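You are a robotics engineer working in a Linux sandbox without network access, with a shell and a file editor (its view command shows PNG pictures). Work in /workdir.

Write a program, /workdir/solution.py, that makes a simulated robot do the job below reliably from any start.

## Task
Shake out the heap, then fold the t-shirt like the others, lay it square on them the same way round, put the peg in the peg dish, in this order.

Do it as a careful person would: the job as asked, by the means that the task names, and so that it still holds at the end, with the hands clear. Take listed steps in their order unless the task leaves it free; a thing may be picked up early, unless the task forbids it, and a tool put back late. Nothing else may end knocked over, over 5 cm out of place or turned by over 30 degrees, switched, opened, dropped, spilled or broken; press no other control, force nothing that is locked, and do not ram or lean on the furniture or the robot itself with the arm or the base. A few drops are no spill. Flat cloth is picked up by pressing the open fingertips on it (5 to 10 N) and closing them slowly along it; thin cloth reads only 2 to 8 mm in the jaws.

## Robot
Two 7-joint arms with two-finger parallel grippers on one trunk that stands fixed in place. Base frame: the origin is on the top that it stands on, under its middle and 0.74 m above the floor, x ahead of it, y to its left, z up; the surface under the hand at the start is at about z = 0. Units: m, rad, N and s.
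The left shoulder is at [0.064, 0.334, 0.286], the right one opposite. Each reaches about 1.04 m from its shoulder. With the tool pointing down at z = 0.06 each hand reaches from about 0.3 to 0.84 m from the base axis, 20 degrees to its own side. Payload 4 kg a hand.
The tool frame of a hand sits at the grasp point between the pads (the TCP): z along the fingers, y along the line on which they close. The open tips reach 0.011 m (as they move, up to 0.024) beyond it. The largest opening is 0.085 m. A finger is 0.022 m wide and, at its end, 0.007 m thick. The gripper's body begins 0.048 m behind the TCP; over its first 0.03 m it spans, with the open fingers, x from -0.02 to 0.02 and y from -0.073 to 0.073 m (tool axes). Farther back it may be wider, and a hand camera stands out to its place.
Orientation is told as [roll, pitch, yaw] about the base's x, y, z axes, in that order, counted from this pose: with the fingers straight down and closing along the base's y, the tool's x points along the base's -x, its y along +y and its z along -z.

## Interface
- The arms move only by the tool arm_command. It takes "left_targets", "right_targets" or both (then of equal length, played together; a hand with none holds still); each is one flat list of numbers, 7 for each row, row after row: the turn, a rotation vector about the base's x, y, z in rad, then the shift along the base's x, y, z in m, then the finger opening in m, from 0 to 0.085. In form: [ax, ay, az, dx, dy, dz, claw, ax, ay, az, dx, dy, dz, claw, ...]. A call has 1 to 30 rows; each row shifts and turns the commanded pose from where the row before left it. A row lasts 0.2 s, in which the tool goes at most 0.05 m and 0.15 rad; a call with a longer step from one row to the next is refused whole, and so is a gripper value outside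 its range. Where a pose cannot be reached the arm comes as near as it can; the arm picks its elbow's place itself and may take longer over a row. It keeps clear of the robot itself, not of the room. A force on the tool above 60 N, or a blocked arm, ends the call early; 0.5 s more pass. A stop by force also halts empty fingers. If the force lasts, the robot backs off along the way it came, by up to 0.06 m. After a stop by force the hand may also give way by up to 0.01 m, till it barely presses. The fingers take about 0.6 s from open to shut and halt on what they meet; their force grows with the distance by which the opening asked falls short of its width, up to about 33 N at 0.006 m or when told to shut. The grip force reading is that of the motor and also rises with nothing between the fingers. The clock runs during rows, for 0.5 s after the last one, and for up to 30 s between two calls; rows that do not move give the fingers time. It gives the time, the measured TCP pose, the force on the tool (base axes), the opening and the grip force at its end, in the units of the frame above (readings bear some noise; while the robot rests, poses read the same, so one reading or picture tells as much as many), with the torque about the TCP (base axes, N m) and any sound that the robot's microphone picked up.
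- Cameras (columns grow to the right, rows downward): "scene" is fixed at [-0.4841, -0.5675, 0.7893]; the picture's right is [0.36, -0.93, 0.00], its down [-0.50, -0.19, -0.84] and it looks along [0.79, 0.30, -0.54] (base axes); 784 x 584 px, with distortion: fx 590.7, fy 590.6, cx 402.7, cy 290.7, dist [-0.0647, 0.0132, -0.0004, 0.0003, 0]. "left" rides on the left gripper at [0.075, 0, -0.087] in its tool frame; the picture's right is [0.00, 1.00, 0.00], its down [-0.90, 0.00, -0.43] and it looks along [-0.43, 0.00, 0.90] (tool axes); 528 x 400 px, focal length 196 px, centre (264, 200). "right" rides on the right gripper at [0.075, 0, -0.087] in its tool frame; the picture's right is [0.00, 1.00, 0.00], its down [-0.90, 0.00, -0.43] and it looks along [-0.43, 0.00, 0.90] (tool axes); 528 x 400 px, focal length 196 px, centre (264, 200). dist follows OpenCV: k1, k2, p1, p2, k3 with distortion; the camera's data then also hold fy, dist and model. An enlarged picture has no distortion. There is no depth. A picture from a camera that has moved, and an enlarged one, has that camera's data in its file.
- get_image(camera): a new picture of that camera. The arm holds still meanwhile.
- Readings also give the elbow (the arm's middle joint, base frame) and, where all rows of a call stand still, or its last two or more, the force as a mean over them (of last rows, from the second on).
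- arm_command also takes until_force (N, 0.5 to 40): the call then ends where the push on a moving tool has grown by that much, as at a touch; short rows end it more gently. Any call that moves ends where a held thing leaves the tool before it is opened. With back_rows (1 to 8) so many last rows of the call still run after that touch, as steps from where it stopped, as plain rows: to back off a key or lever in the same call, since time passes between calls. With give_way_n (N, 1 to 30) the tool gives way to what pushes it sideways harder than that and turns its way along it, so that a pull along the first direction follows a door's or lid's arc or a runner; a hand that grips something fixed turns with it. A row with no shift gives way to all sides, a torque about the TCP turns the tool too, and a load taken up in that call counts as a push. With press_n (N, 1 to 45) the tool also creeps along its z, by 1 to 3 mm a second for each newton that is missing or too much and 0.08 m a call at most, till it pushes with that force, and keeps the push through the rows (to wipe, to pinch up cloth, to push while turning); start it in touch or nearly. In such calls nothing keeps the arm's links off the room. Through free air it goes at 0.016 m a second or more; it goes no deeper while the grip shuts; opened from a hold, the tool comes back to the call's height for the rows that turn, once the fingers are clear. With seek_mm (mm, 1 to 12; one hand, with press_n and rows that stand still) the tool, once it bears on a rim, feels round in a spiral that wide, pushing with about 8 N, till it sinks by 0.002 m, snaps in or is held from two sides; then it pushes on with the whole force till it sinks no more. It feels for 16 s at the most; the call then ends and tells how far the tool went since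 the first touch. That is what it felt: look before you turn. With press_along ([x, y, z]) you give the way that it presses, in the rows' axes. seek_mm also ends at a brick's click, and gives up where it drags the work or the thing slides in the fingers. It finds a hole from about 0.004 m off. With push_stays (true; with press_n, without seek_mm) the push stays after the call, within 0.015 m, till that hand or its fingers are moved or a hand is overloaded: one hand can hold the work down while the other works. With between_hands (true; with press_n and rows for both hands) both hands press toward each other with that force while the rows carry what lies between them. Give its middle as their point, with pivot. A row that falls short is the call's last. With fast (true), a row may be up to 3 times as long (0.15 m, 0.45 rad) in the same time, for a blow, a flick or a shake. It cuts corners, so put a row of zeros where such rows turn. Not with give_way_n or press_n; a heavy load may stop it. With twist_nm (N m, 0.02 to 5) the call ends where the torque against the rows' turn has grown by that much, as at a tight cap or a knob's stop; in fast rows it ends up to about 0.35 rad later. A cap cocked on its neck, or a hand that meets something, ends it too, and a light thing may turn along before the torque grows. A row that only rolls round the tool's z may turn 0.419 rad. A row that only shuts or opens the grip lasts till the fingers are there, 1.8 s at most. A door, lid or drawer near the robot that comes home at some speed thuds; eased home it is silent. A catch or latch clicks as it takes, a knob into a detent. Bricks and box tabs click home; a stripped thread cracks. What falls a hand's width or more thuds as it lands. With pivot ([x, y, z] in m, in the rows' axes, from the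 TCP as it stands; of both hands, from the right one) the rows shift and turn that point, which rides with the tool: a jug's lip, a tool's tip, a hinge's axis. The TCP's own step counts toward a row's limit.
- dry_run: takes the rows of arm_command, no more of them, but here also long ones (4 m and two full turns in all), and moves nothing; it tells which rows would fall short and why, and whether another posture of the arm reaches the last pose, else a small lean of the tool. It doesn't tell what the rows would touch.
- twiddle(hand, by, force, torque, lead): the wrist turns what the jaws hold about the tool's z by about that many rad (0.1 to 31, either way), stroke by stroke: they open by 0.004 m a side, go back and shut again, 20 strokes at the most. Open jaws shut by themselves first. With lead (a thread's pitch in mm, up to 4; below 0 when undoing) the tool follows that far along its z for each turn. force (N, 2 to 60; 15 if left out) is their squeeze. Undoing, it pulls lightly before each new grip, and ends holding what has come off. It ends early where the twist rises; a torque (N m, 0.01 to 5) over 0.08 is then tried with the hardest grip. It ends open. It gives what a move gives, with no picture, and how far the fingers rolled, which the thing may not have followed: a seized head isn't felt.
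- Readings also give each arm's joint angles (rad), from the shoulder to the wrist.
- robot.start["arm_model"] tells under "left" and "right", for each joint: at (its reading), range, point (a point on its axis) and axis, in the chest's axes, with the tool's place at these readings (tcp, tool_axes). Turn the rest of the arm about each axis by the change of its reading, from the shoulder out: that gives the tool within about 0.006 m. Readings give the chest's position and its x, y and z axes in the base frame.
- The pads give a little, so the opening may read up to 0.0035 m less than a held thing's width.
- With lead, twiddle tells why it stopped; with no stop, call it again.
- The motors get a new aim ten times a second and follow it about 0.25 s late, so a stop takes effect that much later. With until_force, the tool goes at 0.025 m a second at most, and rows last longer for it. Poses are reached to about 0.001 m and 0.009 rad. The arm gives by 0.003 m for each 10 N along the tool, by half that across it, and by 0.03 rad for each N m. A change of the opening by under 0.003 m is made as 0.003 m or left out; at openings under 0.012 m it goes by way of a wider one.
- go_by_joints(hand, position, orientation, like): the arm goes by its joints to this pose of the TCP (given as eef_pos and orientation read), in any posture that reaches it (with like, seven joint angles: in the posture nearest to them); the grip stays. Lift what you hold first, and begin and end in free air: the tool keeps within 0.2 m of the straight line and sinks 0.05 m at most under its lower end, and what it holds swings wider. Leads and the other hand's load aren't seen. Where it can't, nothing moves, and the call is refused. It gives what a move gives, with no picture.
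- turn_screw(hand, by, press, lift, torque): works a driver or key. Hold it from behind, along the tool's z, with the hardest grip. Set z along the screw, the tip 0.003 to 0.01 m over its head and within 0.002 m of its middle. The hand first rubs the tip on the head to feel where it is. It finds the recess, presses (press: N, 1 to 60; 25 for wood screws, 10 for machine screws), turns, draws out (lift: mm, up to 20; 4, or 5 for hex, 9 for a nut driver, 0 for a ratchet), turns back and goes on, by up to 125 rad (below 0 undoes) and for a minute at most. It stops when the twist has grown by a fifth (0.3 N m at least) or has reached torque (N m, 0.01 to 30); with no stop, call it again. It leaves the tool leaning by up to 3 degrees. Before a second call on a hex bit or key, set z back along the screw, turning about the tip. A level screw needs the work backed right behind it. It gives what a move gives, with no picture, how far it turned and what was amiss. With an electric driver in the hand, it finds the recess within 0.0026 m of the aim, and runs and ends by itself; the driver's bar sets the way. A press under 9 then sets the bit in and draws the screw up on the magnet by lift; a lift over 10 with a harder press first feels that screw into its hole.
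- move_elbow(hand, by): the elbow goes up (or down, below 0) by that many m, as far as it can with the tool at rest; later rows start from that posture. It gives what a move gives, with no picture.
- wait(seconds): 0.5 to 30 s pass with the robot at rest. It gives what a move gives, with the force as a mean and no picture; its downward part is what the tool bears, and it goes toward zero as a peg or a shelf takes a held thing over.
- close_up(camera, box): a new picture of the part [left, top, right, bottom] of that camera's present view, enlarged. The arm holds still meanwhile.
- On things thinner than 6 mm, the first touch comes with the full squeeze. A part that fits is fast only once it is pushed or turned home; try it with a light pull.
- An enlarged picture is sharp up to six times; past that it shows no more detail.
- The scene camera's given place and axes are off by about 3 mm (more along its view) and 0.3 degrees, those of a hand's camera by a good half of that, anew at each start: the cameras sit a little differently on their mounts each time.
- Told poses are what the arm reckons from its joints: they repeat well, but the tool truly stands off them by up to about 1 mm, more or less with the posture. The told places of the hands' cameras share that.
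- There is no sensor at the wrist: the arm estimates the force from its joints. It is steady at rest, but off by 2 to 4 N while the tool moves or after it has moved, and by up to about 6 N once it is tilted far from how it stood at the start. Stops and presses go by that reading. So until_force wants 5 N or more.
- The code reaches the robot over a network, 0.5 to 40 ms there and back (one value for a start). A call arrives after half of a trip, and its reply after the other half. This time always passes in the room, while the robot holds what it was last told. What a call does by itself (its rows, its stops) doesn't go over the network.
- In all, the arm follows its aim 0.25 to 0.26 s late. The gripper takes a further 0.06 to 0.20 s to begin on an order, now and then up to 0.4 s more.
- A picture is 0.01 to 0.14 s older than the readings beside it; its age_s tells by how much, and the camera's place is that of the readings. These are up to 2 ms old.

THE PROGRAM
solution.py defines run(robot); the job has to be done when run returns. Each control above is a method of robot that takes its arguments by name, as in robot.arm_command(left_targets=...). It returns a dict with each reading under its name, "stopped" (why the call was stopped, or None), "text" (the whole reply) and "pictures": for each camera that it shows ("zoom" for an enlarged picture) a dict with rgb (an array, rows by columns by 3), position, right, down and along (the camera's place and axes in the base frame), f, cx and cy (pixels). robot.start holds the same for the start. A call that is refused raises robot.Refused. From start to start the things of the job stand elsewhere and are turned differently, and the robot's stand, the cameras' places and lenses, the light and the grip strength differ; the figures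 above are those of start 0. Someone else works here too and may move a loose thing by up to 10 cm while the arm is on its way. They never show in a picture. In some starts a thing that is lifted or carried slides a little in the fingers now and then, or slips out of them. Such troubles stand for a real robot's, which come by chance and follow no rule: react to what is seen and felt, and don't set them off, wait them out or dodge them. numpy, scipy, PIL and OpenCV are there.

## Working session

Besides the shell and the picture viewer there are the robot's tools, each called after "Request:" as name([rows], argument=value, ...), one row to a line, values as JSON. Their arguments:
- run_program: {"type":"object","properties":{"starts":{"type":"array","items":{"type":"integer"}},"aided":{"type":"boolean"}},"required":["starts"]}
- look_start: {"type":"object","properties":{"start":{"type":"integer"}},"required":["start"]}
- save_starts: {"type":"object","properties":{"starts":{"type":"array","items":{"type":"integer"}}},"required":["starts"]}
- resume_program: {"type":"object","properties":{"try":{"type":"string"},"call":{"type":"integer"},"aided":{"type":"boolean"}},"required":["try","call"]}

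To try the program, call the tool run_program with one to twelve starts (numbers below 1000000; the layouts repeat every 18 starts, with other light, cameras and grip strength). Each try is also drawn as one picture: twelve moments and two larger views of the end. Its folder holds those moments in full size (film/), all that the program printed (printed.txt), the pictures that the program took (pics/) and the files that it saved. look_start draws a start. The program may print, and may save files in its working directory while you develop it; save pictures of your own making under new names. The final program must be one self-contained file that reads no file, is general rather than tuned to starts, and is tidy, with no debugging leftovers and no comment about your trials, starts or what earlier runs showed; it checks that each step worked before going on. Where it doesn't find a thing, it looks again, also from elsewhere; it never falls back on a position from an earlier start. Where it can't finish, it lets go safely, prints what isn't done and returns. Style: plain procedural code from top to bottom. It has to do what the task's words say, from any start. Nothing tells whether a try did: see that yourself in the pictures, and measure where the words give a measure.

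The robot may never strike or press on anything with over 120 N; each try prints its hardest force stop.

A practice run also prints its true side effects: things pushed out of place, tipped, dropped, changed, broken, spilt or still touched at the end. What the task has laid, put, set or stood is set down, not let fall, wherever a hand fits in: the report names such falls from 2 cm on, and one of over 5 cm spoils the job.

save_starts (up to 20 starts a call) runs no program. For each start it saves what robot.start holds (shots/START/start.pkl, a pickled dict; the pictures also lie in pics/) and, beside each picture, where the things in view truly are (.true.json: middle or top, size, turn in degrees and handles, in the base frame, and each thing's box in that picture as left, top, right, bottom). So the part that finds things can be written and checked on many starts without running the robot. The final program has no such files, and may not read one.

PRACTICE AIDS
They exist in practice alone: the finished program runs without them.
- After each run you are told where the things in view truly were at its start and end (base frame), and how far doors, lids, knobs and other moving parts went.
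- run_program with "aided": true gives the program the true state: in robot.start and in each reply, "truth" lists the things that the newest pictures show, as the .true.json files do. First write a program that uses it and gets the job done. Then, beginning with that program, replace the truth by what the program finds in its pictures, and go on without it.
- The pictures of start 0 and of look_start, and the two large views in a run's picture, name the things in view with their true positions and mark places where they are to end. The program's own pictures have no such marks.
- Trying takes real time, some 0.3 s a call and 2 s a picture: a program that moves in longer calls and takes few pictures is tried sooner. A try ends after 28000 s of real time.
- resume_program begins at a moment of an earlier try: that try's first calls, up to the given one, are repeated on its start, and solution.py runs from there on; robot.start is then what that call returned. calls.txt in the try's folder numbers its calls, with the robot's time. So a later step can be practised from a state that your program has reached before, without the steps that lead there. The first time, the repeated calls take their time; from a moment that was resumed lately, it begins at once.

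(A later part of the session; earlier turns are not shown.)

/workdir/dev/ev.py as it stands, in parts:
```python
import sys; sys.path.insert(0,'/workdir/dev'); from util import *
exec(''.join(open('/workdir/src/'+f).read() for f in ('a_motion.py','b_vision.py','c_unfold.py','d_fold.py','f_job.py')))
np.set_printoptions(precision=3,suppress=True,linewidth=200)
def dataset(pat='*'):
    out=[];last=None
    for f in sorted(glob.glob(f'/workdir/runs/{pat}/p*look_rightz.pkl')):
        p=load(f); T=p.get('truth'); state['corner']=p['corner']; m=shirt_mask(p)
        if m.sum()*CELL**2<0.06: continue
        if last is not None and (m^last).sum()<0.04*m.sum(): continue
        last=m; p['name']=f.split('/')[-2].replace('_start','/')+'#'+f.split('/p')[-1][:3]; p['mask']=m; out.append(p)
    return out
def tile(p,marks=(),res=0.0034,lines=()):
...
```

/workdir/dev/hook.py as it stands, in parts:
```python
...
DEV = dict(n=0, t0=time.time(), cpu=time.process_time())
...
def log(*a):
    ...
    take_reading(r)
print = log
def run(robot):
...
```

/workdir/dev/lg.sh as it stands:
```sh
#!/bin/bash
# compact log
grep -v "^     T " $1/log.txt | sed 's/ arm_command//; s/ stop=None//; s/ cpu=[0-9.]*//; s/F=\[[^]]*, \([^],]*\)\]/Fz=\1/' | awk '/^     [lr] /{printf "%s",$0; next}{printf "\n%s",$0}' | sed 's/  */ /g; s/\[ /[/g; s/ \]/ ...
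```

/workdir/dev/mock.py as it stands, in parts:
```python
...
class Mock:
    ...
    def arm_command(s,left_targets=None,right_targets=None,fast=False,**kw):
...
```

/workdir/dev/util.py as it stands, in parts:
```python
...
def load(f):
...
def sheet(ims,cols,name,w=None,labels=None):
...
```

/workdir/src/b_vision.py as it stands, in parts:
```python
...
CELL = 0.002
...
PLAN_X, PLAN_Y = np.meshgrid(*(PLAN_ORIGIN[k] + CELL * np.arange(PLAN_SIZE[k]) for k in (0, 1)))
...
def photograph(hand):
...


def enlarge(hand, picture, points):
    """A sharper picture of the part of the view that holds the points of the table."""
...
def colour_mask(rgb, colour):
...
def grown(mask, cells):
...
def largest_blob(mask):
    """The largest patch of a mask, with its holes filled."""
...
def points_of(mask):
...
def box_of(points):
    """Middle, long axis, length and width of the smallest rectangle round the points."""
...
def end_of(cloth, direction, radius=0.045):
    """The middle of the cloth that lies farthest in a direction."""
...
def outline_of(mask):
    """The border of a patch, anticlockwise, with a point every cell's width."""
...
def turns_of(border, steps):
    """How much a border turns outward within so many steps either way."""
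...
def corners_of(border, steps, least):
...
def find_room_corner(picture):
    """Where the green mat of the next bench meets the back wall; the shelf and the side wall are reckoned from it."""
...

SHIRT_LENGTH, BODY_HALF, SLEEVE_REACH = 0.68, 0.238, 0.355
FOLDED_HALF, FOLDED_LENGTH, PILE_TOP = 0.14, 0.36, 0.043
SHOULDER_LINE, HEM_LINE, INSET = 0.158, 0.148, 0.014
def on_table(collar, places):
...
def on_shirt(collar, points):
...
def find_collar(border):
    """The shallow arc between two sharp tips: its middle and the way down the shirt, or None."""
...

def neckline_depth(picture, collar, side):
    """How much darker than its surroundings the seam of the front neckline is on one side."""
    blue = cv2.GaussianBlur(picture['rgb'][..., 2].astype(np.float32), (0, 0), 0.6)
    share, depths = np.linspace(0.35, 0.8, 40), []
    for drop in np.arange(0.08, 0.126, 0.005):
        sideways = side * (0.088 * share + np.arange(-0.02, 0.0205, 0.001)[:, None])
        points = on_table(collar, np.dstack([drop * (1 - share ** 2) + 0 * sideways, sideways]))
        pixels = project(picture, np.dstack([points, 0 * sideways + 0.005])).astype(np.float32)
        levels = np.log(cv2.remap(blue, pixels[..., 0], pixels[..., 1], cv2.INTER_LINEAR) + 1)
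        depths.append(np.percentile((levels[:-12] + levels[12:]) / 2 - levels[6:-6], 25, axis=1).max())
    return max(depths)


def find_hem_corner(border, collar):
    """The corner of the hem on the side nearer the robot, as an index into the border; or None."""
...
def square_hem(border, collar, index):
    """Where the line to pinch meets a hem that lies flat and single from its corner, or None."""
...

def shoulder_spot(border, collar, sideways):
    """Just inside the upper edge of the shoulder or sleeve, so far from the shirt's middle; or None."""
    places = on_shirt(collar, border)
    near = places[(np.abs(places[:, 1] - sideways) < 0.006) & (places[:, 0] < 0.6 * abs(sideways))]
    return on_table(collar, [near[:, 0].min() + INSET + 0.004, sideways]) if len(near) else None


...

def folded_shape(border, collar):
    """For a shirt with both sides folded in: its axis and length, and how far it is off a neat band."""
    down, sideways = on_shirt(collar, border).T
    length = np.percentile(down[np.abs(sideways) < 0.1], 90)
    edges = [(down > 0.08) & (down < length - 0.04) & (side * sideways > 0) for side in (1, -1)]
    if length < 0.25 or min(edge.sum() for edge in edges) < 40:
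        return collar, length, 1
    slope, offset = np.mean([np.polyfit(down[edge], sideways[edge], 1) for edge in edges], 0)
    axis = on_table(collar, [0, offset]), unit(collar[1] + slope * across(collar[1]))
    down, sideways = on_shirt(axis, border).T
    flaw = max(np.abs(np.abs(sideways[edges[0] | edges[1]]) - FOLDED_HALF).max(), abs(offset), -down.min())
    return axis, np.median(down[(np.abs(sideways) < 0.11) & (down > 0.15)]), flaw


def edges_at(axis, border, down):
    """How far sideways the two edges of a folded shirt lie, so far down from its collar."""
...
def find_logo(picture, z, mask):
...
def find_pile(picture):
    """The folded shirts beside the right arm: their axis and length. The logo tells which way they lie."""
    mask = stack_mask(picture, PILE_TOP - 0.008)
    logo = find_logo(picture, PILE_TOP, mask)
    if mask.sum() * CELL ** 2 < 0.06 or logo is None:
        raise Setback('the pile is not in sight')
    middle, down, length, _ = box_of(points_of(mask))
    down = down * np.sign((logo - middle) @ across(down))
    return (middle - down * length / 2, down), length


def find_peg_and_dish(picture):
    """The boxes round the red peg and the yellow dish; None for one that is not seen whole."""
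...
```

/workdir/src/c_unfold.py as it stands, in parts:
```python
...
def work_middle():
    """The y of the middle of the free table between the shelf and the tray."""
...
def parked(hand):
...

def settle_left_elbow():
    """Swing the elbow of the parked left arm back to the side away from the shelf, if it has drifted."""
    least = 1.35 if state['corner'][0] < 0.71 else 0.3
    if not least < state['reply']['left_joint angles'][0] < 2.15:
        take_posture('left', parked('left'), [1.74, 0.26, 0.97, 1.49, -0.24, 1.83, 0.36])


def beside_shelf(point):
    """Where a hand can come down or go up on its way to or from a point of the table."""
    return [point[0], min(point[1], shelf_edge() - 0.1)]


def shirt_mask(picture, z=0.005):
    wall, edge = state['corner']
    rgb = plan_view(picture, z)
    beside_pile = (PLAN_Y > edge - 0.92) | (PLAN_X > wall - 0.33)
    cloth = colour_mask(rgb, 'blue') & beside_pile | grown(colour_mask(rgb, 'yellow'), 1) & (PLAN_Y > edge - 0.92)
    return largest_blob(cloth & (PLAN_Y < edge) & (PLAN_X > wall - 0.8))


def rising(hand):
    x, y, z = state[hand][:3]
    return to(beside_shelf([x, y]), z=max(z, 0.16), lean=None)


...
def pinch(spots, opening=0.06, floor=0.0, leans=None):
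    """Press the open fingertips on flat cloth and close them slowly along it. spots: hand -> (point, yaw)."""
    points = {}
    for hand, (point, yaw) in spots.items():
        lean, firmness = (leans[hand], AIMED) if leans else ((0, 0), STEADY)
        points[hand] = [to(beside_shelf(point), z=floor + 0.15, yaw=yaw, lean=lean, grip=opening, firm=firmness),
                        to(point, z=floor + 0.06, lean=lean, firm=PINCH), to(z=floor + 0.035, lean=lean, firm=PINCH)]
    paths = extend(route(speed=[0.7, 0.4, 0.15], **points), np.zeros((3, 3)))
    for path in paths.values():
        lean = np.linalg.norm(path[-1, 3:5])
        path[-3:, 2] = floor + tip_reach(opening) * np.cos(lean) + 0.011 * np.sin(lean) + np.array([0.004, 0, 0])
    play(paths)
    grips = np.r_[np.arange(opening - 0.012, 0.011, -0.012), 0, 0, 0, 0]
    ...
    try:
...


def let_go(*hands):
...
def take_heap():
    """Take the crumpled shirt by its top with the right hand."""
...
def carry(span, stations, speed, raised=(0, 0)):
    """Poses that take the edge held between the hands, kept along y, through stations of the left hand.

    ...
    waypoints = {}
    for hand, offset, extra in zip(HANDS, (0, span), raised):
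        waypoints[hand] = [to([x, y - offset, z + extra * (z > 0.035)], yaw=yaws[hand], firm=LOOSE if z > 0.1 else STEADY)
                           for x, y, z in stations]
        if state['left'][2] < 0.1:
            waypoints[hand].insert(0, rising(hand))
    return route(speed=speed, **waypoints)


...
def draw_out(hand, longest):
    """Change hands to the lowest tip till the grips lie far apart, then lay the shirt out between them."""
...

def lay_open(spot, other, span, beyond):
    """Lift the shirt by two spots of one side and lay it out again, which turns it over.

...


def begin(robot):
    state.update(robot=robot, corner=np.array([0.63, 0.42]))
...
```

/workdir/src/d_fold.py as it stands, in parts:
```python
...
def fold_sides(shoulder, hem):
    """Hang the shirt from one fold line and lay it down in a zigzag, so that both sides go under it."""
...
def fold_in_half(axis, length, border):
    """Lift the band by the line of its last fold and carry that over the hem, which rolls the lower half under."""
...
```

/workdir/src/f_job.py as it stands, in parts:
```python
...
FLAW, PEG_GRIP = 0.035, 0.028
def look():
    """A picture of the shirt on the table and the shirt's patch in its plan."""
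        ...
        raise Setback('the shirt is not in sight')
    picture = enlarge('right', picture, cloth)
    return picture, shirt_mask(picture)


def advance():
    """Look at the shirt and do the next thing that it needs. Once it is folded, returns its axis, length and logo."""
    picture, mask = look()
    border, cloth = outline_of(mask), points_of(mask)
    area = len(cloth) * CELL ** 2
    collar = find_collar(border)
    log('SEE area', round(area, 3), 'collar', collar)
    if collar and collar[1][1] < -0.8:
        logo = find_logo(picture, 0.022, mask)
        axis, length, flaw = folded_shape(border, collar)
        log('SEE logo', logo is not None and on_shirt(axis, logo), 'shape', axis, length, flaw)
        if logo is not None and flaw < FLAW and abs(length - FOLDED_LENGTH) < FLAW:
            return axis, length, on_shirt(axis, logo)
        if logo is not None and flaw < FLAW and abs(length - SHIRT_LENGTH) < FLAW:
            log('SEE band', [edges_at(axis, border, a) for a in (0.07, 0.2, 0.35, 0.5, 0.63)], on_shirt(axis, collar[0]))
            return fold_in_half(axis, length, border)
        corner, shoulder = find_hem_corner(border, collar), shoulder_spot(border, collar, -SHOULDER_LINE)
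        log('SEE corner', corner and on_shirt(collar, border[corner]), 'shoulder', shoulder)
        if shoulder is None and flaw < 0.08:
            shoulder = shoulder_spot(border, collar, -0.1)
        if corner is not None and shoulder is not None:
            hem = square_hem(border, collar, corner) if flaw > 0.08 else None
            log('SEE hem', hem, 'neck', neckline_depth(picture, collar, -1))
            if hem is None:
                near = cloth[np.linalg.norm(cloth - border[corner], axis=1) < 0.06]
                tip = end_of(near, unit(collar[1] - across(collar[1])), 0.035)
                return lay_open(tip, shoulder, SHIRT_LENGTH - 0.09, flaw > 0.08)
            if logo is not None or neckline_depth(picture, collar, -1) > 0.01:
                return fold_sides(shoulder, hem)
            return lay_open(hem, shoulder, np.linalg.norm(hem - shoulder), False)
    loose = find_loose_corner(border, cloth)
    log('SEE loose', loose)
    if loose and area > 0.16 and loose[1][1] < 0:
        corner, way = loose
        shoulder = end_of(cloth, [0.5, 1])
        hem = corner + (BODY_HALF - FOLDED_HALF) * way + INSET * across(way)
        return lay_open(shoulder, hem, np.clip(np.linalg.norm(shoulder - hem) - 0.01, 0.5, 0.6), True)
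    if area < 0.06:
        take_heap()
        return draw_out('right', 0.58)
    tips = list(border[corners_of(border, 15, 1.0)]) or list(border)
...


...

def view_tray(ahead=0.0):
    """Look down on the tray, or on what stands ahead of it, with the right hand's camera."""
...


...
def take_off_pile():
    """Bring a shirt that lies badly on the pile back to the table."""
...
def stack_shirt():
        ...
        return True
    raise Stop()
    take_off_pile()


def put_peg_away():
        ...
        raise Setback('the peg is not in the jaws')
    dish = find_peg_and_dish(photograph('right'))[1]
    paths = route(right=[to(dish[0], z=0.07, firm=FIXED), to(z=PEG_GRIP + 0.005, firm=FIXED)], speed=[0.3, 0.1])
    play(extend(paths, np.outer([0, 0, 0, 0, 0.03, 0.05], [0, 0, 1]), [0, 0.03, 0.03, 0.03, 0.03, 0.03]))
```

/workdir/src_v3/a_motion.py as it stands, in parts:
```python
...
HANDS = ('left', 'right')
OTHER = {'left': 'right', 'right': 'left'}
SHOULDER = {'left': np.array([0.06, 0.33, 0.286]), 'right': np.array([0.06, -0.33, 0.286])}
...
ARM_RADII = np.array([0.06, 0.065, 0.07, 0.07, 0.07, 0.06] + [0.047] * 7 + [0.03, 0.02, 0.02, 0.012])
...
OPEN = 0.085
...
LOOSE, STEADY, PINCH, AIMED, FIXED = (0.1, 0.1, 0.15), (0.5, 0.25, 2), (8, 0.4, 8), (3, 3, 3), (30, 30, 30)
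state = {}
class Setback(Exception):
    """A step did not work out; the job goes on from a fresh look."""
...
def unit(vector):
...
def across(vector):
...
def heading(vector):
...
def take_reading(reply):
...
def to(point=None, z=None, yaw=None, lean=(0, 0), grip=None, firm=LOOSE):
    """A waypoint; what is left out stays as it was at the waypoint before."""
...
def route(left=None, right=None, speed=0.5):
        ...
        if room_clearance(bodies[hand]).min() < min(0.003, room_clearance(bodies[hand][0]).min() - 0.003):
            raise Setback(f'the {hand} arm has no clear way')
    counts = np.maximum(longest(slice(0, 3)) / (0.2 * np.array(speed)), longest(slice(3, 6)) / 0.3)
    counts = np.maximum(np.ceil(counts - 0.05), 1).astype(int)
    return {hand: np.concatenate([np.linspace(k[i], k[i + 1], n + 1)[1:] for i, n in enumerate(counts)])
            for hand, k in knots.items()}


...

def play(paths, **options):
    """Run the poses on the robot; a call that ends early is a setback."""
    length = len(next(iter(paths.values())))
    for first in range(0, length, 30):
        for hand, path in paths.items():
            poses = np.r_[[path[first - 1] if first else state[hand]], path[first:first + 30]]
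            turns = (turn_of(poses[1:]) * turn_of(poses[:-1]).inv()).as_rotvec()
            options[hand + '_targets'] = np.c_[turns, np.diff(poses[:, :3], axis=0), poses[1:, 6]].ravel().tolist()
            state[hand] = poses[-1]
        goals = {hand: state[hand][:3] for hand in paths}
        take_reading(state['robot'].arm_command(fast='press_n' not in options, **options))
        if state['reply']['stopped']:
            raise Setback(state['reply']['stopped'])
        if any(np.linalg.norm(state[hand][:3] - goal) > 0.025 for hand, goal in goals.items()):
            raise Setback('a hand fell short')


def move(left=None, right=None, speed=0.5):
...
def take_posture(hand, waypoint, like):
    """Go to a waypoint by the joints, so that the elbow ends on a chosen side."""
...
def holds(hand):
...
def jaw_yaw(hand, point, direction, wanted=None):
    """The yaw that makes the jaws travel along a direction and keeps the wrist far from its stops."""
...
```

```bash
cd /workdir; bash dev/lg.sh runs/026_start47 | sed -n '/^#51 /,/^#61 /p' | cut -c1-260; bash dev/lg.sh runs/026_start39 | sed -n '/^#37 /,/^#40 /p' | cut -c1-260;  bash dev/lg.sh runs/026_start46 | sed -n '/^#31 /,/^#35 /p' | cut -c1-300; python -c "
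import pickle
for n in (47,39,46): print(pickle.load(open(f'/workdir/runs/026_start{n}/s030.st','rb'))['corner'])"
```

```text
#51 [2609s t=141.3] stack_shirt>advance>look>overview rows=7 l [0.191 0.065 0.38] o=[-0.38 0.22 1.99] Fz=-2.2 w=0.0851 f=0.1 q=[1.07 0.23 0.18 1.45 -0.2 1.87 0.24] r [0.332 -0.151 0.501] o=[0.09 -0.02 3.16] Fz=0.4 w=0.0847 f=0.0 q=[2.09 0.18 1.79 1.24 -0.13 1.
#52 [2610s t=0.0] get_image stack_shirt>advance>look>overview>photograph 
#53 [2611s t=0.0] close_up stack_shirt>advance>look>enlarge 
SEE area 0.27 collar None
SEE loose (array([0.147, 0.147]), array([0.893, 0.45]))
#54 [2614s t=143.7] stack_shirt>advance>pinch rows=12 stop=stopped in row 3 (left hand): the force on the tool passed its limit at 71 N (the readings are from after the stop) (hand on the other arm); the commanded pose is now the measured one r [0.285 -0.071 0
 !! stops so far 1, the hardest at 71 N
 !! stopped in row 3 (left hand) the force on the tool passed its limit at 71 N (the readings are from after the stop) (hand on the other arm); the commanded pose is now the measured one
SETBACK stopped in row 3 (left hand): the force on the tool passed its limit at 71 N (the readings are from after the stop) (hand on the other arm); the commanded pose is now the measured one
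#55 [2618s t=146.1] put_down>let_go rows=6 l [0.196 0.071 0.409] o=[-0.42 0.29 2.] Fz=-4.2 w=0.0503 f=0.2 q=[1.05 0.28 0.18 1.33 -0.19 2.02 0.24] r [0.27 -0.09 0.422] o=[0.33 0.33 3.26] Fz=-1.0 w=0.0488 f=0.1 q=[2.68 0.57 2.59 1.86 -0.58 1.4 0.04]
 !! stops so far 1, the hardest at 71 N
#56 [2621s t=148.8] stack_shirt>advance>look>overview rows=7 l [0.191 0.063 0.379] o=[-0.38 0.06 2.02] Fz=-4.2 w=0.0851 f=0.2 q=[0.99 0.16 0.17 1.53 -0.27 1.77 0.29] r [0.327 -0.147 0.5] o=[0.15 0.03 3.15] Fz=-0.1 w=0.0851 f=0.2 q=[2.4 0.21 2.13 1.32 -0.17 1.7
 !! stops so far 1, the hardest at 71 N
#57 [2622s t=0.0] get_image stack_shirt>advance>look>overview>photograph 
#58 [2623s t=0.0] close_up stack_shirt>advance>look>enlarge 
SEE area 0.27 collar None
SEE loose (array([0.147, 0.146]), array([0.893, 0.451]))
#59 [2626s t=151.0] stack_shirt>advance>pinch rows=12 stop=stopped in row 4 (left hand): the force on the tool passed its limit at 75 N (the readings are from after the stop) (hand on the other arm); the commanded pose is now the measured one r [0.24 0.004 0.2
 !! stops so far 2, the hardest at 75 N
 !! stopped in row 4 (left hand) the force on the tool passed its limit at 75 N (the readings are from after the stop) (hand on the other arm); the commanded pose is now the measured one
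SETBACK stopped in row 4 (left hand): the force on the tool passed its limit at 75 N (the readings are from after the stop) (hand on the other arm); the commanded pose is now the measured one
#60 [2629s t=153.5] put_down>let_go rows=6 l [0.202 0.072 0.404] o=[-0.46 0.16 2.05] Fz=-3.2 w=0.0503 f=0.2 q=[0.96 0.22 0.18 1.4 -0.26 1.94 0.27] r [0.231 -0.021 0.319] o=[0.2 0.52 3.34] Fz=0.2 w=0.0496 f=0.0 q=[2.74 0.54 2.42 2.19 -0.85 1.11 0.19]
 !! stops so far 2, the hardest at 75 N
#61 [2633s t=155.4] stack_shirt>advance>look>overview rows=5 l [0.19 0.064 0.38] o=[-0.18 -0.25 2.01] Fz=-4.0 w=0.0851 f=0.1 q=[0.95 -0.11 0.13 1.77 -0.28 1.43 0.34] r [0.331 -0.152 0.501] o=[0.15 0.02 3.15] Fz=0.5 w=0.0847 f=0.1 q=[2.33 0.22 2.1 1.31 -0.18 1.
#37 [2206s t=0.0] close_up stack_shirt>advance>look>enlarge 
SEE area 0.201 collar None
SEE loose (array([0.353, -0.011]), array([0.713, 0.701]))
#38 [2214s t=109.0] stack_shirt>advance>pinch rows=17 r [0.315 -0.006 0.071] o=[-0.03 0.21 4.06] Fz=0.3 w=0.06 f=0.1 q=[3.06 -1.3 1.61 1.95 1.17 1.24 -0.89]
 !! right hand out of reach, approached as far as the arm can row 13 (row 13: joint 1 at its end (1 is at the shoulder); short by 0.01 m and 0.175 rad)
SETBACK a hand fell short
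#39 [2217s t=110.7] put_down>let_go rows=6 l [0.204 0.05 0.429] o=[-0.3 0.25 1.99] Fz=0.0 w=0.0504 f=0.0 q=[1.07 0.27 0.14 1.23 -0.15 2.02 0.18] r [0.324 -0.014 0.121] o=[-0.2 0.15 4.06] Fz=0.1 w=0.05 f=0.0 q=[3.02 -1.23 1.52 1.9 1.06 1.33 -0.84]
#40 [2219s t=112.7] stack_shirt>advance>look>overview rows=5 l [0.19 0.062 0.38] o=[-0.04 -0.09 1.99] Fz=1.0 w=0.0852 f=0.1 q=[1.12 -0.08 0.07 1.7 -0.07 1.46 0.11] r [0.33 -0.153 0.5] o=[0.17 0.02 3.13] Fz=-1.1 w=0.0852 f=0.1 q=[2.49 -0.46 1.04 1.33 0.61 1.95 
#31 [1836s t=88.0] stack_shirt>advance>draw_out>take_lowest_tip>pinch rows=9 l [0.487 -0.111 0.028] o=[0.03 0.09 1.3] Fz=2.9 w=0.0061 f=27.1 q=[1. 1.05 0.36 1.1 -0.25 1.08 1.16]
#32 [1923s t=90.4] stack_shirt>advance>draw_out>lay_out rows=16 stop=stopped in row 10 (right hand): the held thing left the tool; the commanded pose is now the measured one l [0.181 0.14 0.469] o=[-0.28 -0.14 1.26] Fz=-2.3 w=0.0057 f=25.3 q=[0.96 -0.14 0.28 1.52 -0.26 1.88 1.13] r [0.181 -0.519 0.4
 !! stopped in row 10 (right hand) the held thing left the tool; the commanded pose is now the measured one
SETBACK stopped in row 10 (right hand): the held thing left the tool; the commanded pose is now the measured one
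#33 [2008s t=93.0] put_down rows=9 l [0.48 -0.147 0.07] o=[0.01 -0.06 1.26] Fz=1.0 w=0.0057 f=24.9 q=[0.97 0.96 0.3 1.13 -0.33 1.04 1.24] r [0.299 -0.601 0.4] o=[0.1 0.01 2.41] Fz=0.8 w=0.0851 f=0.0 q=[-0.35 0.07 0.63 1.5 -0.12 1.54 0.24]
#34 [2042s t=94.7] put_down>let_go rows=6 l [0.479 -0.144 0.123] o=[0.01 -0.06 1.26] Fz=0.3 w=0.0498 f=0.1 q=[0.98 0.89 0.33 1.09 -0.32 1.15 1.24] r [0.295 -0.601 0.453] o=[0.09 0.01 2.41] Fz=-0.9 w=0.0502 f=0.1 q=[-0.36 0.07 0.64 1.33 -0.13 1.7 0.25]
#35 [2051s t=97.2] stack_shirt>advance>look>overview rows=5 l [0.191 0.067 0.38] o=[-0.33 0.19 1.99] Fz=-0.6 w=0.0851 f=0.2 q=[1.33 0.2 0.48 1.49 -0.21 1.83 0.3] r [0.329 -0.149 0.499] o=[0.14 0.02 3.15] Fz=0.6 w=0.0851 f=0.1 q=[0.36 -0.02 -0.29 1.26 0.06 1.78 -0.62]
[0.74  0.429]
[0.738 0.427]
[0.642 0.433]
```

```bash
cd /workdir; cat > dev/qs.py <<'EOF'
import sys,re,glob
# joint 1/2 of one arm through a run
hand=sys.argv[2]
for d in sorted(glob.glob('/workdir/runs/'+sys.argv[1]+'*')):
    out=[]
    for l in open(d+'/log.txt'):
        m=re.match(r'#(\d+) \[.*?\] (\w+) (\S*)',l)
        if m: n,w=m[1],m[3].split('>')[-1]
        m=re.match(r'     '+hand+r' .*q=\[(.*)\]',l)
        if m and int(n)<int(sys.argv[3]):
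            q=[float(x) for x in m[1].split()]; out.append(f"{w[:3]}{q[0]:.1f}/{q[1]:.1f}")
    print(d[-7:],' '.join(out))
EOF
python dev/qs.py 026_start3 r 34;  python dev/qs.py 026_start45 r 36; python dev/qs.py 026_start44 r 34; python dev/qs.py 010_start23 r 50; python dev/qs.py 022 r 100;  python dev/qs.py 025 r 100
```

```text
start36 beg0.2/-0.1 ove0.6/-0.0 ove0.6/-0.0 tak1.3/0.3 tak1.0/-0.1 tak0.6/0.3 let0.7/0.1 tak0.6/-0.1 tak0.8/-0.1 pin0.5/0.7 pin0.5/0.7 lay0.4/-0.0 lay-0.0/1.0 let-0.0/0.9 ove1.0/-0.0 pin0.6/0.7 pin0.6/0.7 lay0.5/-1.1 lay2.4/-1.3 let2.4/-1.3 ove2.1/0.2 pin2.3/-0.7
start38 beg0.9/-0.0 ove1.2/0.0 ove1.2/0.0 tak1.6/0.3 tak1.1/-0.1 tak0.7/0.2 let0.9/0.1 tak0.6/-0.1 tak0.9/-0.1 pin0.6/0.7 pin0.6/0.7 lay1.1/0.1 lay2.6/-1.1 let2.6/-1.1 ove2.6/-0.2 pin2.9/-1.1 pin2.9/-1.1 lay1.3/-1.1 lay2.2/-1.9 let2.2/-1.8 ove2.0/0.1 pin2.6/-1.0
start39 beg0.3/-0.1 ove0.6/-0.0 ove0.6/-0.0 tak1.0/0.3 tak0.9/-0.2 tak0.5/0.2 let0.6/0.1 tak0.3/-0.0 tak0.7/-0.1 pin0.3/0.9 pin0.3/0.9 lay0.1/-0.1 lay-0.0/1.0 let-0.0/1.0 ove1.0/-0.0 pin1.6/0.9 pin1.6/0.9 tak1.0/-0.1 tak0.7/-0.0 lay0.5/-0.0 lay2.5/-1.1
start45 beg-0.1/0.0 ove0.3/0.0 ove0.3/0.0 tak1.5/0.3 tak1.2/-0.1 tak0.6/0.3 let0.8/0.2 tak0.6/-0.1 tak0.9/-0.1 pin0.4/0.9 pin0.4/0.9 lay-0.0/-0.2 lay-0.1/0.9 let-0.1/0.8 ove0.8/-0.0 pin1.5/0.7 pin1.5/0.7 tak0.9/-0.1 tak0.5/-0.0 lay0.2/-0.2 lay0.0/0.8
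start44 beg0.2/-0.0 ove0.8/0.1 ove0.7/0.1 tak1.3/0.3 tak1.0/-0.1 tak0.7/0.2 let0.7/0.1 tak0.4/-0.1 tak0.8/-0.1 pin0.5/0.8 pin0.5/0.8 lay0.1/-0.2 lay0.1/0.9 let0.1/0.8 ove1.0/0.1 pin0.8/0.7 pin0.8/0.7 tak0.8/0.0 tak0.5/-0.1 lay0.5/-0.3 lay0.2/0.9
start23 beg0.7/-0.3 ove1.0/0.1 ove1.0/0.1 tak1.2/0.3 tak1.0/-0.1 tak0.6/0.2 let0.6/0.1 tak-0.0/-0.4 tak0.5/-0.2 pin0.3/0.7 pin0.3/0.7 lay0.2/-0.4 lay-0.0/0.9 let-0.0/0.9 ove0.6/0.1 pin0.1/0.8 pin0.1/0.8 lay-0.1/-0.7 lay0.0/0.9 let0.0/0.9 ove1.0/0.1 pin0.1/0.7 pin0.1/0.7 lay-0.2/-1.0 lay-0.1/0.9 let-0.1/0.8 ove0.7/0.1 pin-0.1/0.6 pin-0.1/0.6 fol-0.2/-0.3 fol-0.2/0.6 lay-0.2/0.4 ove0.5/0.1 pin-0.2/0.6
start23 pin0.3/0.9 pin0.3/0.9 fol-0.1/0.8 swe-0.2/0.7 ove0.4/0.1 vie-0.4/-0.0 pin0.5/0.9 pin0.4/0.9 lif0.1/0.2 lay-0.5/-0.2 lay-0.5/0.3 lay-0.7/0.6 swe-0.6/0.5 vie-1.5/0.0
start23 go-0.6/0.6 swe-0.6/0.6 vie-1.6/0.0 pin-1.6/0.5 pin-1.6/0.5 -1.8/0.5 swe-1.9/0.4 vie-1.6/0.0
```

```bash
cd /workdir; cp -r src src_v4; python - <<'EOF'
import json,glob
for n in (0,1,2,5,7,9,14,16):
    f=glob.glob(f'/workdir/shots/{n}/**/*scene.true.json',recursive=True)[0]; T=json.load(open(f))
    T=T if isinstance(T,list) else T.get('things',T)
    if n==0: print([ (t.get('name'),{k:v for k,v in t.items() if k in('size','turn_deg','turn')}) for t in T if isinstance(t,dict)])
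    print(n,[(t['name'],t.get('centre') or t.get('middle') or t.get('top')) for t in T if isinstance(t,dict) and any(k in t['name'] for k in('tray','peg','dish'))])
EOF
```

```text
[('blue work t-shirt', {}), ('peg', {'size': [0.014, 0.08, 0.018]}), ('peg dish', {'size': [0.119, 0.099]}), ('peg dish', {'size': [0.125, 0.105, 0.03]}), ('laundry tote', {'size': [0.31, 0.24, 0.085]}), ('folded work t-shirt', {'size': [0.286, 0.372, 0.02]}), ('folded work t-shirt', {'size': [0.286, 0.372, 0.02]}), ('shirt tray', {'size': [0.335, 0.4, 0.026]})]
0 [('peg', [0.498, -0.551, 0.009]), ('peg dish', [0.485, -0.714, 0.004]), ('peg dish', [0.485, -0.714, 0.015]), ('shirt tray', [0.169, -0.661, 0.013])]
1 [('peg', [0.437, -0.465, 0.009]), ('peg dish', [0.523, -0.579, 0.004]), ('peg dish', [0.523, -0.579, 0.015]), ('shirt tray', [0.171, -0.575, 0.013])]
2 [('peg', [0.519, -0.539, 0.009]), ('peg dish', [0.479, -0.676, 0.004]), ('peg dish', [0.479, -0.676, 0.015]), ('shirt tray', [0.179, -0.623, 0.013])]
5 [('peg', [0.449, -0.557, 0.009]), ('peg dish', [0.498, -0.689, 0.004]), ('peg dish', [0.498, -0.689, 0.015])]
7 [('peg', [0.479, -0.597, 0.009]), ('peg dish', [0.473, -0.729, 0.004]), ('peg dish', [0.473, -0.729, 0.015]), ('shirt tray', [0.169, -0.652, 0.013])]
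9 [('peg', [0.39, -0.601, 0.009]), ('peg dish', [0.388, -0.71, 0.004]), ('peg dish', [0.388, -0.71, 0.015])]
14 [('peg', [0.371, -0.553, 0.009]), ('peg dish', [0.423, -0.708, 0.004]), ('peg dish', [0.423, -0.708, 0.015]), ('shirt tray', [0.122, -0.648, 0.013])]
16 [('peg', [0.361, -0.555, 0.009]), ('peg dish', [0.409, -0.684, 0.004]), ('peg dish', [0.409, -0.684, 0.015])]
```

```bash
cd /workdir; python - <<'EOF'
import re
def sub(f,a,b):
    s=open(f).read(); assert s.count(a)==1,(f,a,s.count(a)); open(f,'w').write(s.replace(a,b))
def cut(f,a,b,new):
    s=open(f).read(); i=s.index(a); j=s.index(b,i) if b else len(s); open(f,'w').write(s[:i]+new+s[j:])
A,B,C,D,F=['src/'+x for x in ('a_motion.py','b_vision.py','c_unfold.py','d_fold.py','f_job.py')]
sub(A,"""            raise Setback(f'the {hand} arm has no clear way')
""","""            raise Setback(f'the {hand} arm has no clear way')
    gaps = np.linalg.norm(bodies['left'][:, :, None] - bodies['right'][:, None], axis=-1) - ARM_RADII - ARM_RADII[:, None]
    if gaps.min() < min(0.005, gaps[0].min() - 0.003):
        raise Setback('the arms would meet')
""")
cut(B,"def neckline_depth","def neckline_depth",'''def find_half_collar(border):
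    """The collar, told from one sharp tip with the arc on one side and the straight shoulder on the other; or None."""
    best, collar = 1, None
    sharp, wide = turns_of(border, 6), turns_of(border, 22)
    for tip in corners_of(border, 6, 0.9):
        for side in (1, -1):
            walk = np.roll((border - border[tip])[::side], -tip if side > 0 else tip + 1, 0)
            along = unit(walk[65] - walk[14])
            ahead, inward = (walk @ np.array([along, side * across(along)]).T).T
            near, far = np.arctan2(inward[[-10, -30]], -ahead[[-10, -30]])
            excess = [np.ptp(inward[14:65]) / 0.006, (inward[14] - 0.0065) / 0.006, (near - 0.93) / 0.4,
                      (wide[tip] - 0.9) / 0.55, max(far - near + 0.15, 0) / 0.2, max(1.2 - sharp[tip], 0) / 0.35]
            if np.linalg.norm(excess) < best:
                best, down = np.linalg.norm(excess), 0.3 * along + 0.954 * side * across(along)
                collar = border[tip] + side * COLLAR_HALF * across(down), down
    return collar


''')
sub(B,"SHIRT_LENGTH, BODY_HALF, SLEEVE_REACH = 0.68, 0.238, 0.355","SHIRT_LENGTH, COLLAR_HALF, BODY_HALF, SLEEVE_REACH = 0.68, 0.073, 0.238, 0.355")
cut(B,"def shoulder_spot","def folded_shape",'''def along_shoulder(border, collar, side, distance):
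    """Just inside the upper edge of a shoulder or sleeve, so far from the tip of the collar."""
    tip = np.argmin(np.linalg.norm(border - on_table(collar, [0, side * COLLAR_HALF]), axis=1))
    edge = np.roll(border, side * round(distance / CELL) - tip, 0)
    return edge[0] + INSET * across(unit(edge[8] - edge[-8]))


def loose_corners(border, cloth):
    """Spots just inside the corners of the cloth; first those that look most like a corner of the hem."""
    corners, wide = corners_of(border, 15, 0.8), turns_of(border, 70)
    corners = sorted(corners, key=lambda k: abs(wide[k] - 1.5) + 2 * border[k, 0])
    return [cloth[np.linalg.norm(cloth - border[k], axis=1) < 0.045].mean(0) for k in corners]


''')
EOF
cat > dev/e7.py <<'EOF'
exec(open('/workdir/dev/ev.py').read())
D=dataset(); ims=[]; err=[]
for p in D:
    b=outline_of(p['mask']); c=find_collar(b); h=find_half_collar(b); T=p.get('truth'); cloth=points_of(p['mask'])
    if c and h: err.append((*on_shirt(c,h[0]),heading(h[1])-heading(c[1])))
    if c and (abs(c[1][1])>0.9 or c[1][0]<0): continue
    k=c or h; marks=[]; lines=[]
    if k:
        lines=[([k[0],k[0]+0.2*k[1]],(0,255,0) if c else (255,128,0))]
        i=find_hem_corner(b,k) if k[1][1]<-0.35 else None
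        if i is not None: marks=[(b[i],(255,0,0)),(along_shoulder(b,k,-1,0.093),(255,0,0))]
        else: marks=[(along_shoulder(b,k,1 if k[1][1]>0 else -1,0.28),(0,255,255))]
    else: marks=[(q,col) for q,col in zip(loose_corners(b,cloth),[(255,255,0),(160,160,0)])]
    ims.append(tile(p,marks,0.0052,lines))
sheet(ims,8,'/workdir/v/a.png'); err=np.array(err); print(len(err),err.mean(0),err.std(0),np.abs(err).max(0))
EOF
python dev/e7.py
```

```text
40 [-0.007  0.004  0.004] [0.009 0.022 0.155] [0.025 0.142 0.347]
```

View /workdir/v/a.png

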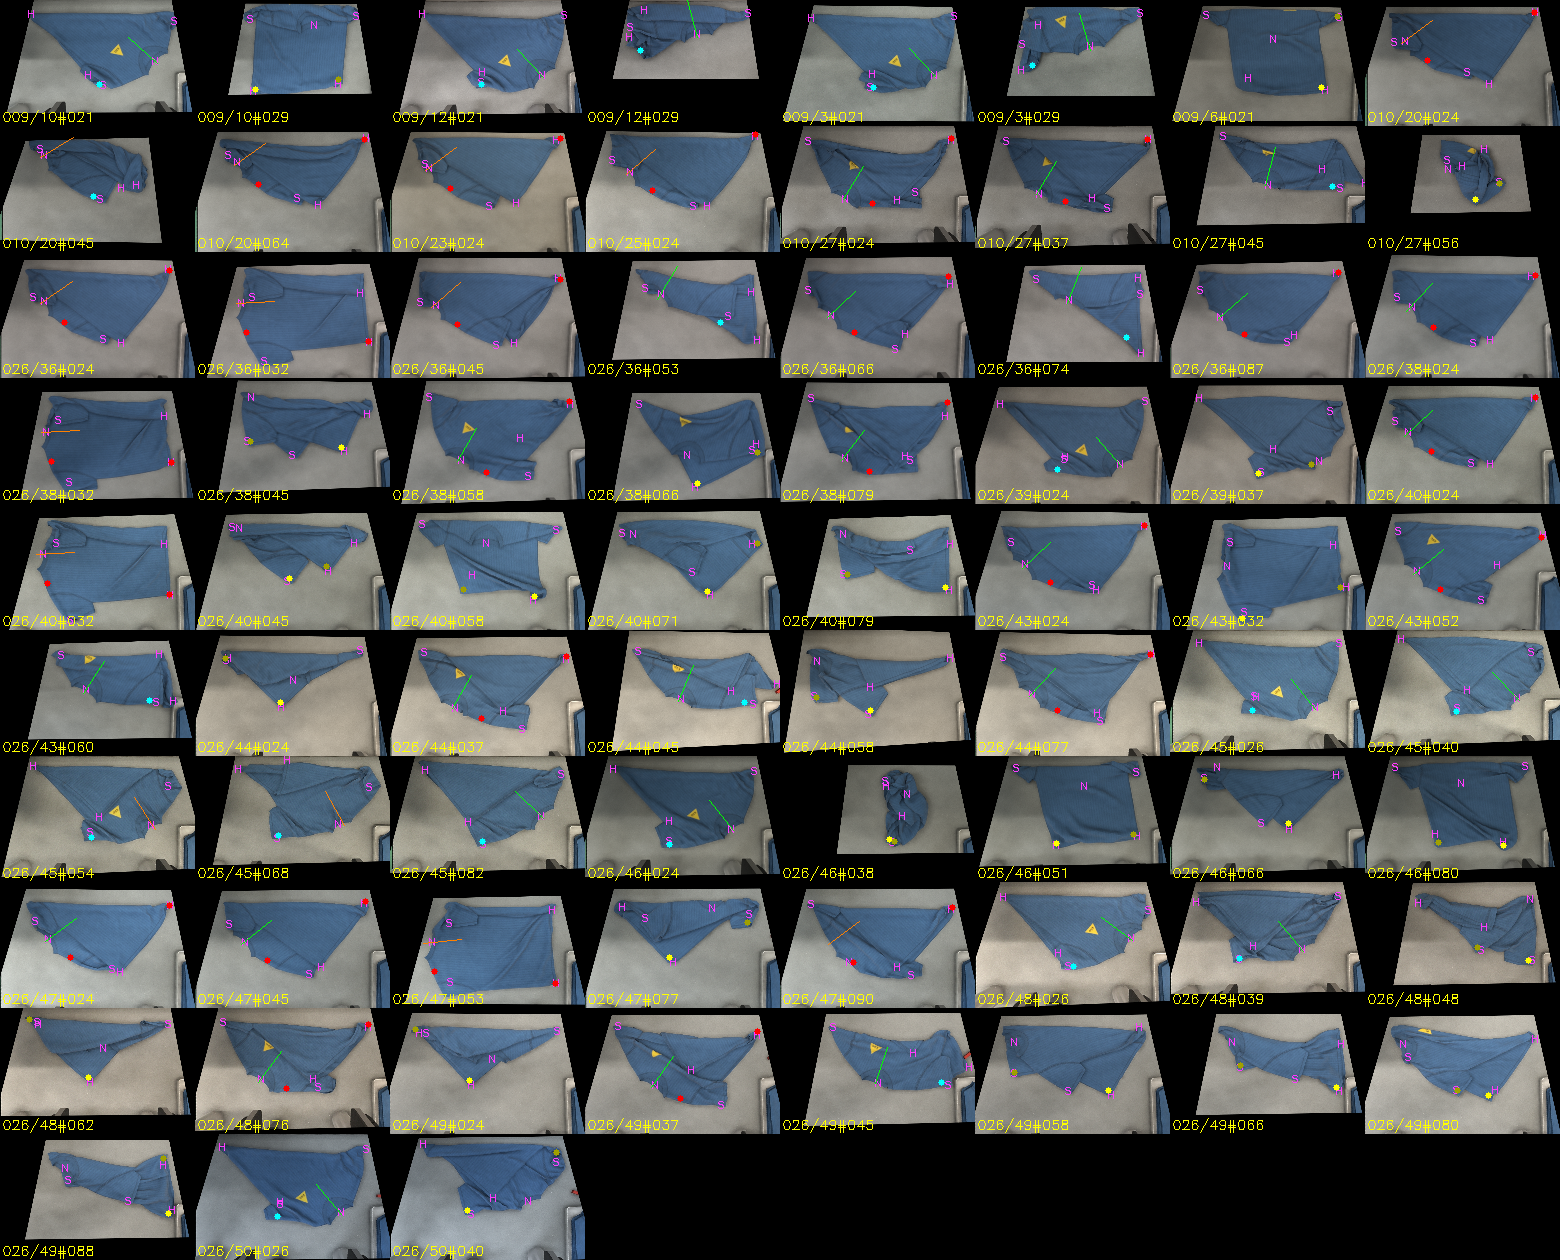

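```bash
cd /workdir; cat > dev/ed.py <<'EOF'
def sub(f,a,b):
    s=open(f).read(); assert s.count(a)==1,(f,a,s.count(a)); open(f,'w').write(s.replace(a,b))
def cut(f,a,b,new):
    s=open(f).read(); i=s.index(a); j=s.index(b,i) if b else len(s); open(f,'w').write(s[:i]+new+s[j:])
A,B,C,D,F=['/workdir/src/'+x for x in ('a_motion.py','b_vision.py','c_unfold.py','d_fold.py','f_job.py')]
EOF
python - <<'EOF'
exec(open('dev/ed.py').read())
sub(A,"""            state[hand] = poses[-1]
        goals = {hand: state[hand][:3] for hand in paths}
        take_reading(state['robot'].arm_command(fast='press_n' not in options, **options))
        if state['reply']['stopped']:
            raise Setback(state['reply']['stopped'])
        if any(np.linalg.norm(state[hand][:3] - goal) > 0.025 for hand, goal in goals.items()):
""","""            goals[hand] = poses[-1]
        reply = state['robot'].arm_command(fast=True, **targets)
        state.update(goals)
        take_reading(reply)
        if reply['stopped']:
            raise Setback(reply['stopped'])
        if any(np.linalg.norm(state[hand][:3] - goal[:3]) > 0.025 for hand, goal in goals.items()):
""")
sub(A,"def play(paths, **options):","def play(paths):")
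sub(A,"""    for first in range(0, length, 30):
""","""    for first in range(0, length, 30):
        targets, goals = {}, {}
""")
sub(A,"options[hand + '_targets']","targets[hand + '_targets']")
cut(B,"def loose_corners","def folded_shape",'''def loose_corners(border, cloth):
    """Spots just inside the corners of the cloth, the near and square ones first, and whether each is square."""
    found = []
    for index in corners_of(border, 15, 0.8):
        walk = np.roll(border, -index, 0) - border[index]
        crooked = max(np.abs(leg @ across(unit(leg[-1]))).max() for leg in (walk[:95], walk[:-95:-1]))
        misfit = crooked / 0.02 + abs(unit(walk[95]) @ unit(walk[-95]))
        spot = cloth[np.linalg.norm(cloth - border[index], axis=1) < 0.045].mean(0)
        found.append((min(misfit, 1.6) + 4 * spot[0], spot, misfit < 1.2))
    return [entry[1:] for entry in sorted(found, key=lambda entry: entry[0])]


''')
sub(B,"""    middle, down, length, _ = box_of(points_of(mask))
""","""    state['tray'] = points_of(mask).max(0) + [0.025, 0.028]
    middle, down, length, _ = box_of(points_of(mask))
""")
cut(C,"def settle_left_elbow","def beside_shelf",'''def settle_left_elbow():
    """Swing the elbow of the parked left arm back to the side away from the shelf, if it has drifted."""
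    least = 1.35 if state['corner'][0] < 0.71 else 0.3
    if not least < state['reply']['left_joint angles'][0] < 2.15:
        take_posture('left', parked('left'), [1.74, 0.26, 0.97, 1.49, -0.24, 1.83, 0.36])


def on_tray(x, y, margin=0.0):
    return (x < state['tray'][0] + margin) & (y < state['tray'][1] + margin)


''')
cut(C,"    beside_pile = ","def rising",'''    cloth = colour_mask(rgb, 'blue') | grown(colour_mask(rgb, 'yellow'), 1) & (PLAN_Y > state['tray'][1])
    return largest_blob(cloth & ~on_tray(PLAN_X - 0.02, PLAN_Y) & (PLAN_Y < edge) & (PLAN_X > wall - 0.8))


''')
sub(C,"""    settle_left_elbow()
    return photograph('right')
""","""    settle_left_elbow()
    if abs(state['reply']['right_joint angles'][0] - 0.3) > 1.3:
        take_posture('right', view, [0.65, 0.05, 0, 1.25, 0, 1.8, -0.62])
    return photograph('right')
""")
sub(C,"""        lean, firmness = (leans""","""        tips = point + np.outer([-1, 1], [-np.sin(yaw), np.cos(yaw)]) * opening / 2
        if floor < PILE_TOP and on_tray(*tips.T, 0.015).any():
            raise Setback('the spot to pinch lies too near the tray')
        lean, firmness = (leans""")
cut(C,"    for hand, offset, extra in zip(HANDS, (0, span), raised):","        if state['left'][2] < 0.1:",'''    for hand, offset, extra in zip(HANDS, (0, span), raised):
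        waypoints[hand] = []
        for x, y, z in stations:
            z += extra * (z > 0.035)
            x = max(x, np.interp(z, [0.4, 0.6], [0.18, 0.33])) if hand == 'right' else x
            waypoints[hand].append(to([x, y - offset, z], yaw=yaws[hand], firm=LOOSE if z > 0.1 else STEADY))
''')
cut(C,"def begin(robot):","",'''def hang_again(hand, spot):
    pinch({hand: (spot, jaw_yaw(hand, spot, across(spot - SHOULDER[hand][:2])))})
    draw_out(hand, 0.78)
''')
cut(F,"def advance():","def view_tray",'''def advance():
    """Look at the shirt and do the next thing that it needs. Once it is folded, returns its axis, length and logo."""
    picture, mask = look()
    border, cloth = outline_of(mask), points_of(mask)
    collar = (find_collar(border) or find_half_collar(border)) if state['setbacks'] < 3 else None
    log('SEE area', round(len(cloth) * CELL ** 2, 3), 'collar', collar)
    if collar and collar[1][1] < -0.35:
        logo = find_logo(picture, 0.022, mask)
        axis, length, flaw = folded_shape(border, collar)
        log('SEE logo', logo is not None and on_shirt(axis, logo), 'shape', axis, length, flaw)
        if flaw < 0.08:
            log('SEE band', [edges_at(axis, border, a * length) for a in (0.12, 0.3, 0.5, 0.7, 0.88)], on_shirt(axis, collar[0]))
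        if logo is not None and flaw < FLAW and abs(length - FOLDED_LENGTH) < FLAW:
            return axis, length, on_shirt(axis, logo)
        if logo is not None and flaw < FLAW and abs(length - SHIRT_LENGTH) < FLAW:
            return fold_in_half(axis, length, border)
        corner = find_hem_corner(border, collar)
        if corner is not None:
            unfolded = on_shirt(collar, border)[:, 1].min() < -0.2
            shoulder = along_shoulder(border, collar, -1, 0.093 if unfolded else 0.04)
            hem = square_hem(border, collar, corner) if unfolded else None
            log('SEE corner', on_shirt(collar, border[corner]), 'shoulder', shoulder, 'hem', hem, 'neck', neckline_depth(picture, collar, -1))
            if hem is None:
                near = cloth[np.linalg.norm(cloth - border[corner], axis=1) < 0.06]
                return lay_open(end_of(near, unit(collar[1] - across(collar[1])), 0.035), shoulder, 0.6, unfolded)
            if logo is not None or neckline_depth(picture, collar, -1) > 0.01:
                return fold_sides(shoulder, hem)
            return lay_open(hem, shoulder, np.linalg.norm(hem - shoulder), False)
    if collar and collar[1][1] > 0.35:
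        return hang_again('left', along_shoulder(border, collar, 1, 0.28))
    corners = [(spot, square) for spot, square in loose_corners(border, cloth) if not on_tray(*spot, 0.05)]
    if len(cloth) * CELL ** 2 < 0.06 or not corners:
        take_heap()
        return draw_out('right', 0.58)
    spot, square = corners[state['setbacks'] % len(corners)]
    return hang_again('left' if spot[1] > work_middle() + (0.17 if square else -0.1) else 'right', spot)


def put_down():
    """Lay whatever the hands still hold on the table and open them."""
    holding = [hand for hand in HANDS if holds(hand) and state[hand][2] > 0.11]
    if len(holding) == 2 and state['left'][1] > state['right'][1] + 0.4:
        span = np.linalg.norm(state['left'][:2] - state['right'][:2])
        y = work_middle() + min(span / 2, 0.28)
        play(carry(span, [(0.3, y, 0.45), (0.5, y, 0.05)], 0.35))
    elif holding:
        hand, free = holding[-1], OTHER[holding[-1]]
        points = [to(z=0.45, lean=None), to([0.33, work_middle()], z=0.55), to([0.48, work_middle()], z=0.045, firm=STEADY)]
        if len(holding) == 2:
            let_go(free)
        move(**{hand: points, free: [rising(free), parked(free), parked(free)]})
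    let_go(*HANDS)


''')
open(F,'a').write('''

def survey():
    """Find the corner of the room, from which the shelf and the walls are reckoned, and the pile on its tray."""
    corner = find_room_corner(state['robot'].start['pictures']['left'])
    yaw = np.pi / 2 + 0.4 * (state['setbacks'] % 3)
    move(left=[to([0.36, 0.0, 0.36], yaw=yaw, firm=AIMED)], right=[to([0.36, -0.5, 0.36], yaw=2.2, firm=STEADY)], speed=0.7)
    if corner is None:
        corner = find_room_corner(photograph('left'))
    if corner is None:
        raise Setback('the corner of the room is not in sight')
    state['corner'] = corner
    return find_pile(view_tray(0.08 * (state['setbacks'] % 3)))


def keep_at(step, tries):
    """Repeat a step till it reports success, letting go after each setback."""
    state['setbacks'] = 0
    for attempt in range(tries):
        try:
            if state['setbacks']:
                put_down()
            if step():
                return True
            state['setbacks'] = 0
        except (Setback, state['robot'].Refused) as trouble:
            print('SETBACK', trouble)
            state['setbacks'] += 1
    return False


def begin(robot):
    state.update(robot=robot, corner=np.array([0.63, 0.42]))
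    for hand in HANDS:
        state[hand] = np.array([0, 0, 0, 0, 0, 1.0, OPEN])
    take_reading(robot.start)
    return keep_at(survey, 4)
''')
sub(F,"""    raise Stop()
    take_off_pile()""","""    raise Stop('NOT SQUARE')
    take_off_pile()""")
sub(F,"""    picture = enlarge('right', picture, cloth)
""","""    picture = enlarge('right', picture, cloth)
    if state['reply']['t'] > DEV.get('until', 9999): raise Stop('NOT SQ TIME')
""")
sub(F,"""    dish = find_peg_and_dish(photograph('right'))[1]
""","""    dish = find_peg_and_dish(photograph('right'))[1] or dish
""")
EOF
cat > dev/main2.py <<'EOF'
class Stop(Exception): pass
def main(robot):
    DEV['until'] = 270
    begin(robot)
    try:
        if keep_at(stack_shirt, 25): log('STACKED')
    except Stop as e:
        log(str(e))
        if 'TIME' in str(e): return
    if keep_at(put_peg_away, 5): log('PEG DONE')
EOF
sed -i "s/^print = log/print = log\nclass Stop(Exception): pass/" dev/hook.py
sed -i "s/state\['corner'\]=p\['corner'\]; m=/state['corner']=p['corner']; state['tray']=p['corner']-[0.36,0.925]; state['setbacks']=0; m=/" dev/ev.py
cat > dev/e7.py <<'EOF'
exec(open('/workdir/dev/ev.py').read())
log=lambda *a:None
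def rec(name):
    def f(*a): R.append((name,a))
    return f
for name in 'fold_in_half lay_open fold_sides take_heap draw_out hang_again'.split(): globals()[name]=rec(name)
ims=[]
for p in dataset(sys.argv[1]):
    state['corner']=p['corner']; state['tray']=p['corner']-[0.36,0.925]; look=lambda:(p,p['mask']); R=[]; r=advance()
    name,a=R[0] if R else ('folded',())
    if name=='hang_again': name=a[0]
    if name=='lay_open': name+=' +' if a[3] else ''
    im=tile(p,[(x,(255,0,0)) for x in a if isinstance(x,np.ndarray) and x.shape==(2,)],0.0062); cv2.putText(im,name,(2,10),0,0.4,(0,255,0)); ims.append(im)
sheet(ims,10,'/workdir/v/a.png')
EOF
python dev/e7.py '*'
```

```text
(no output)
```

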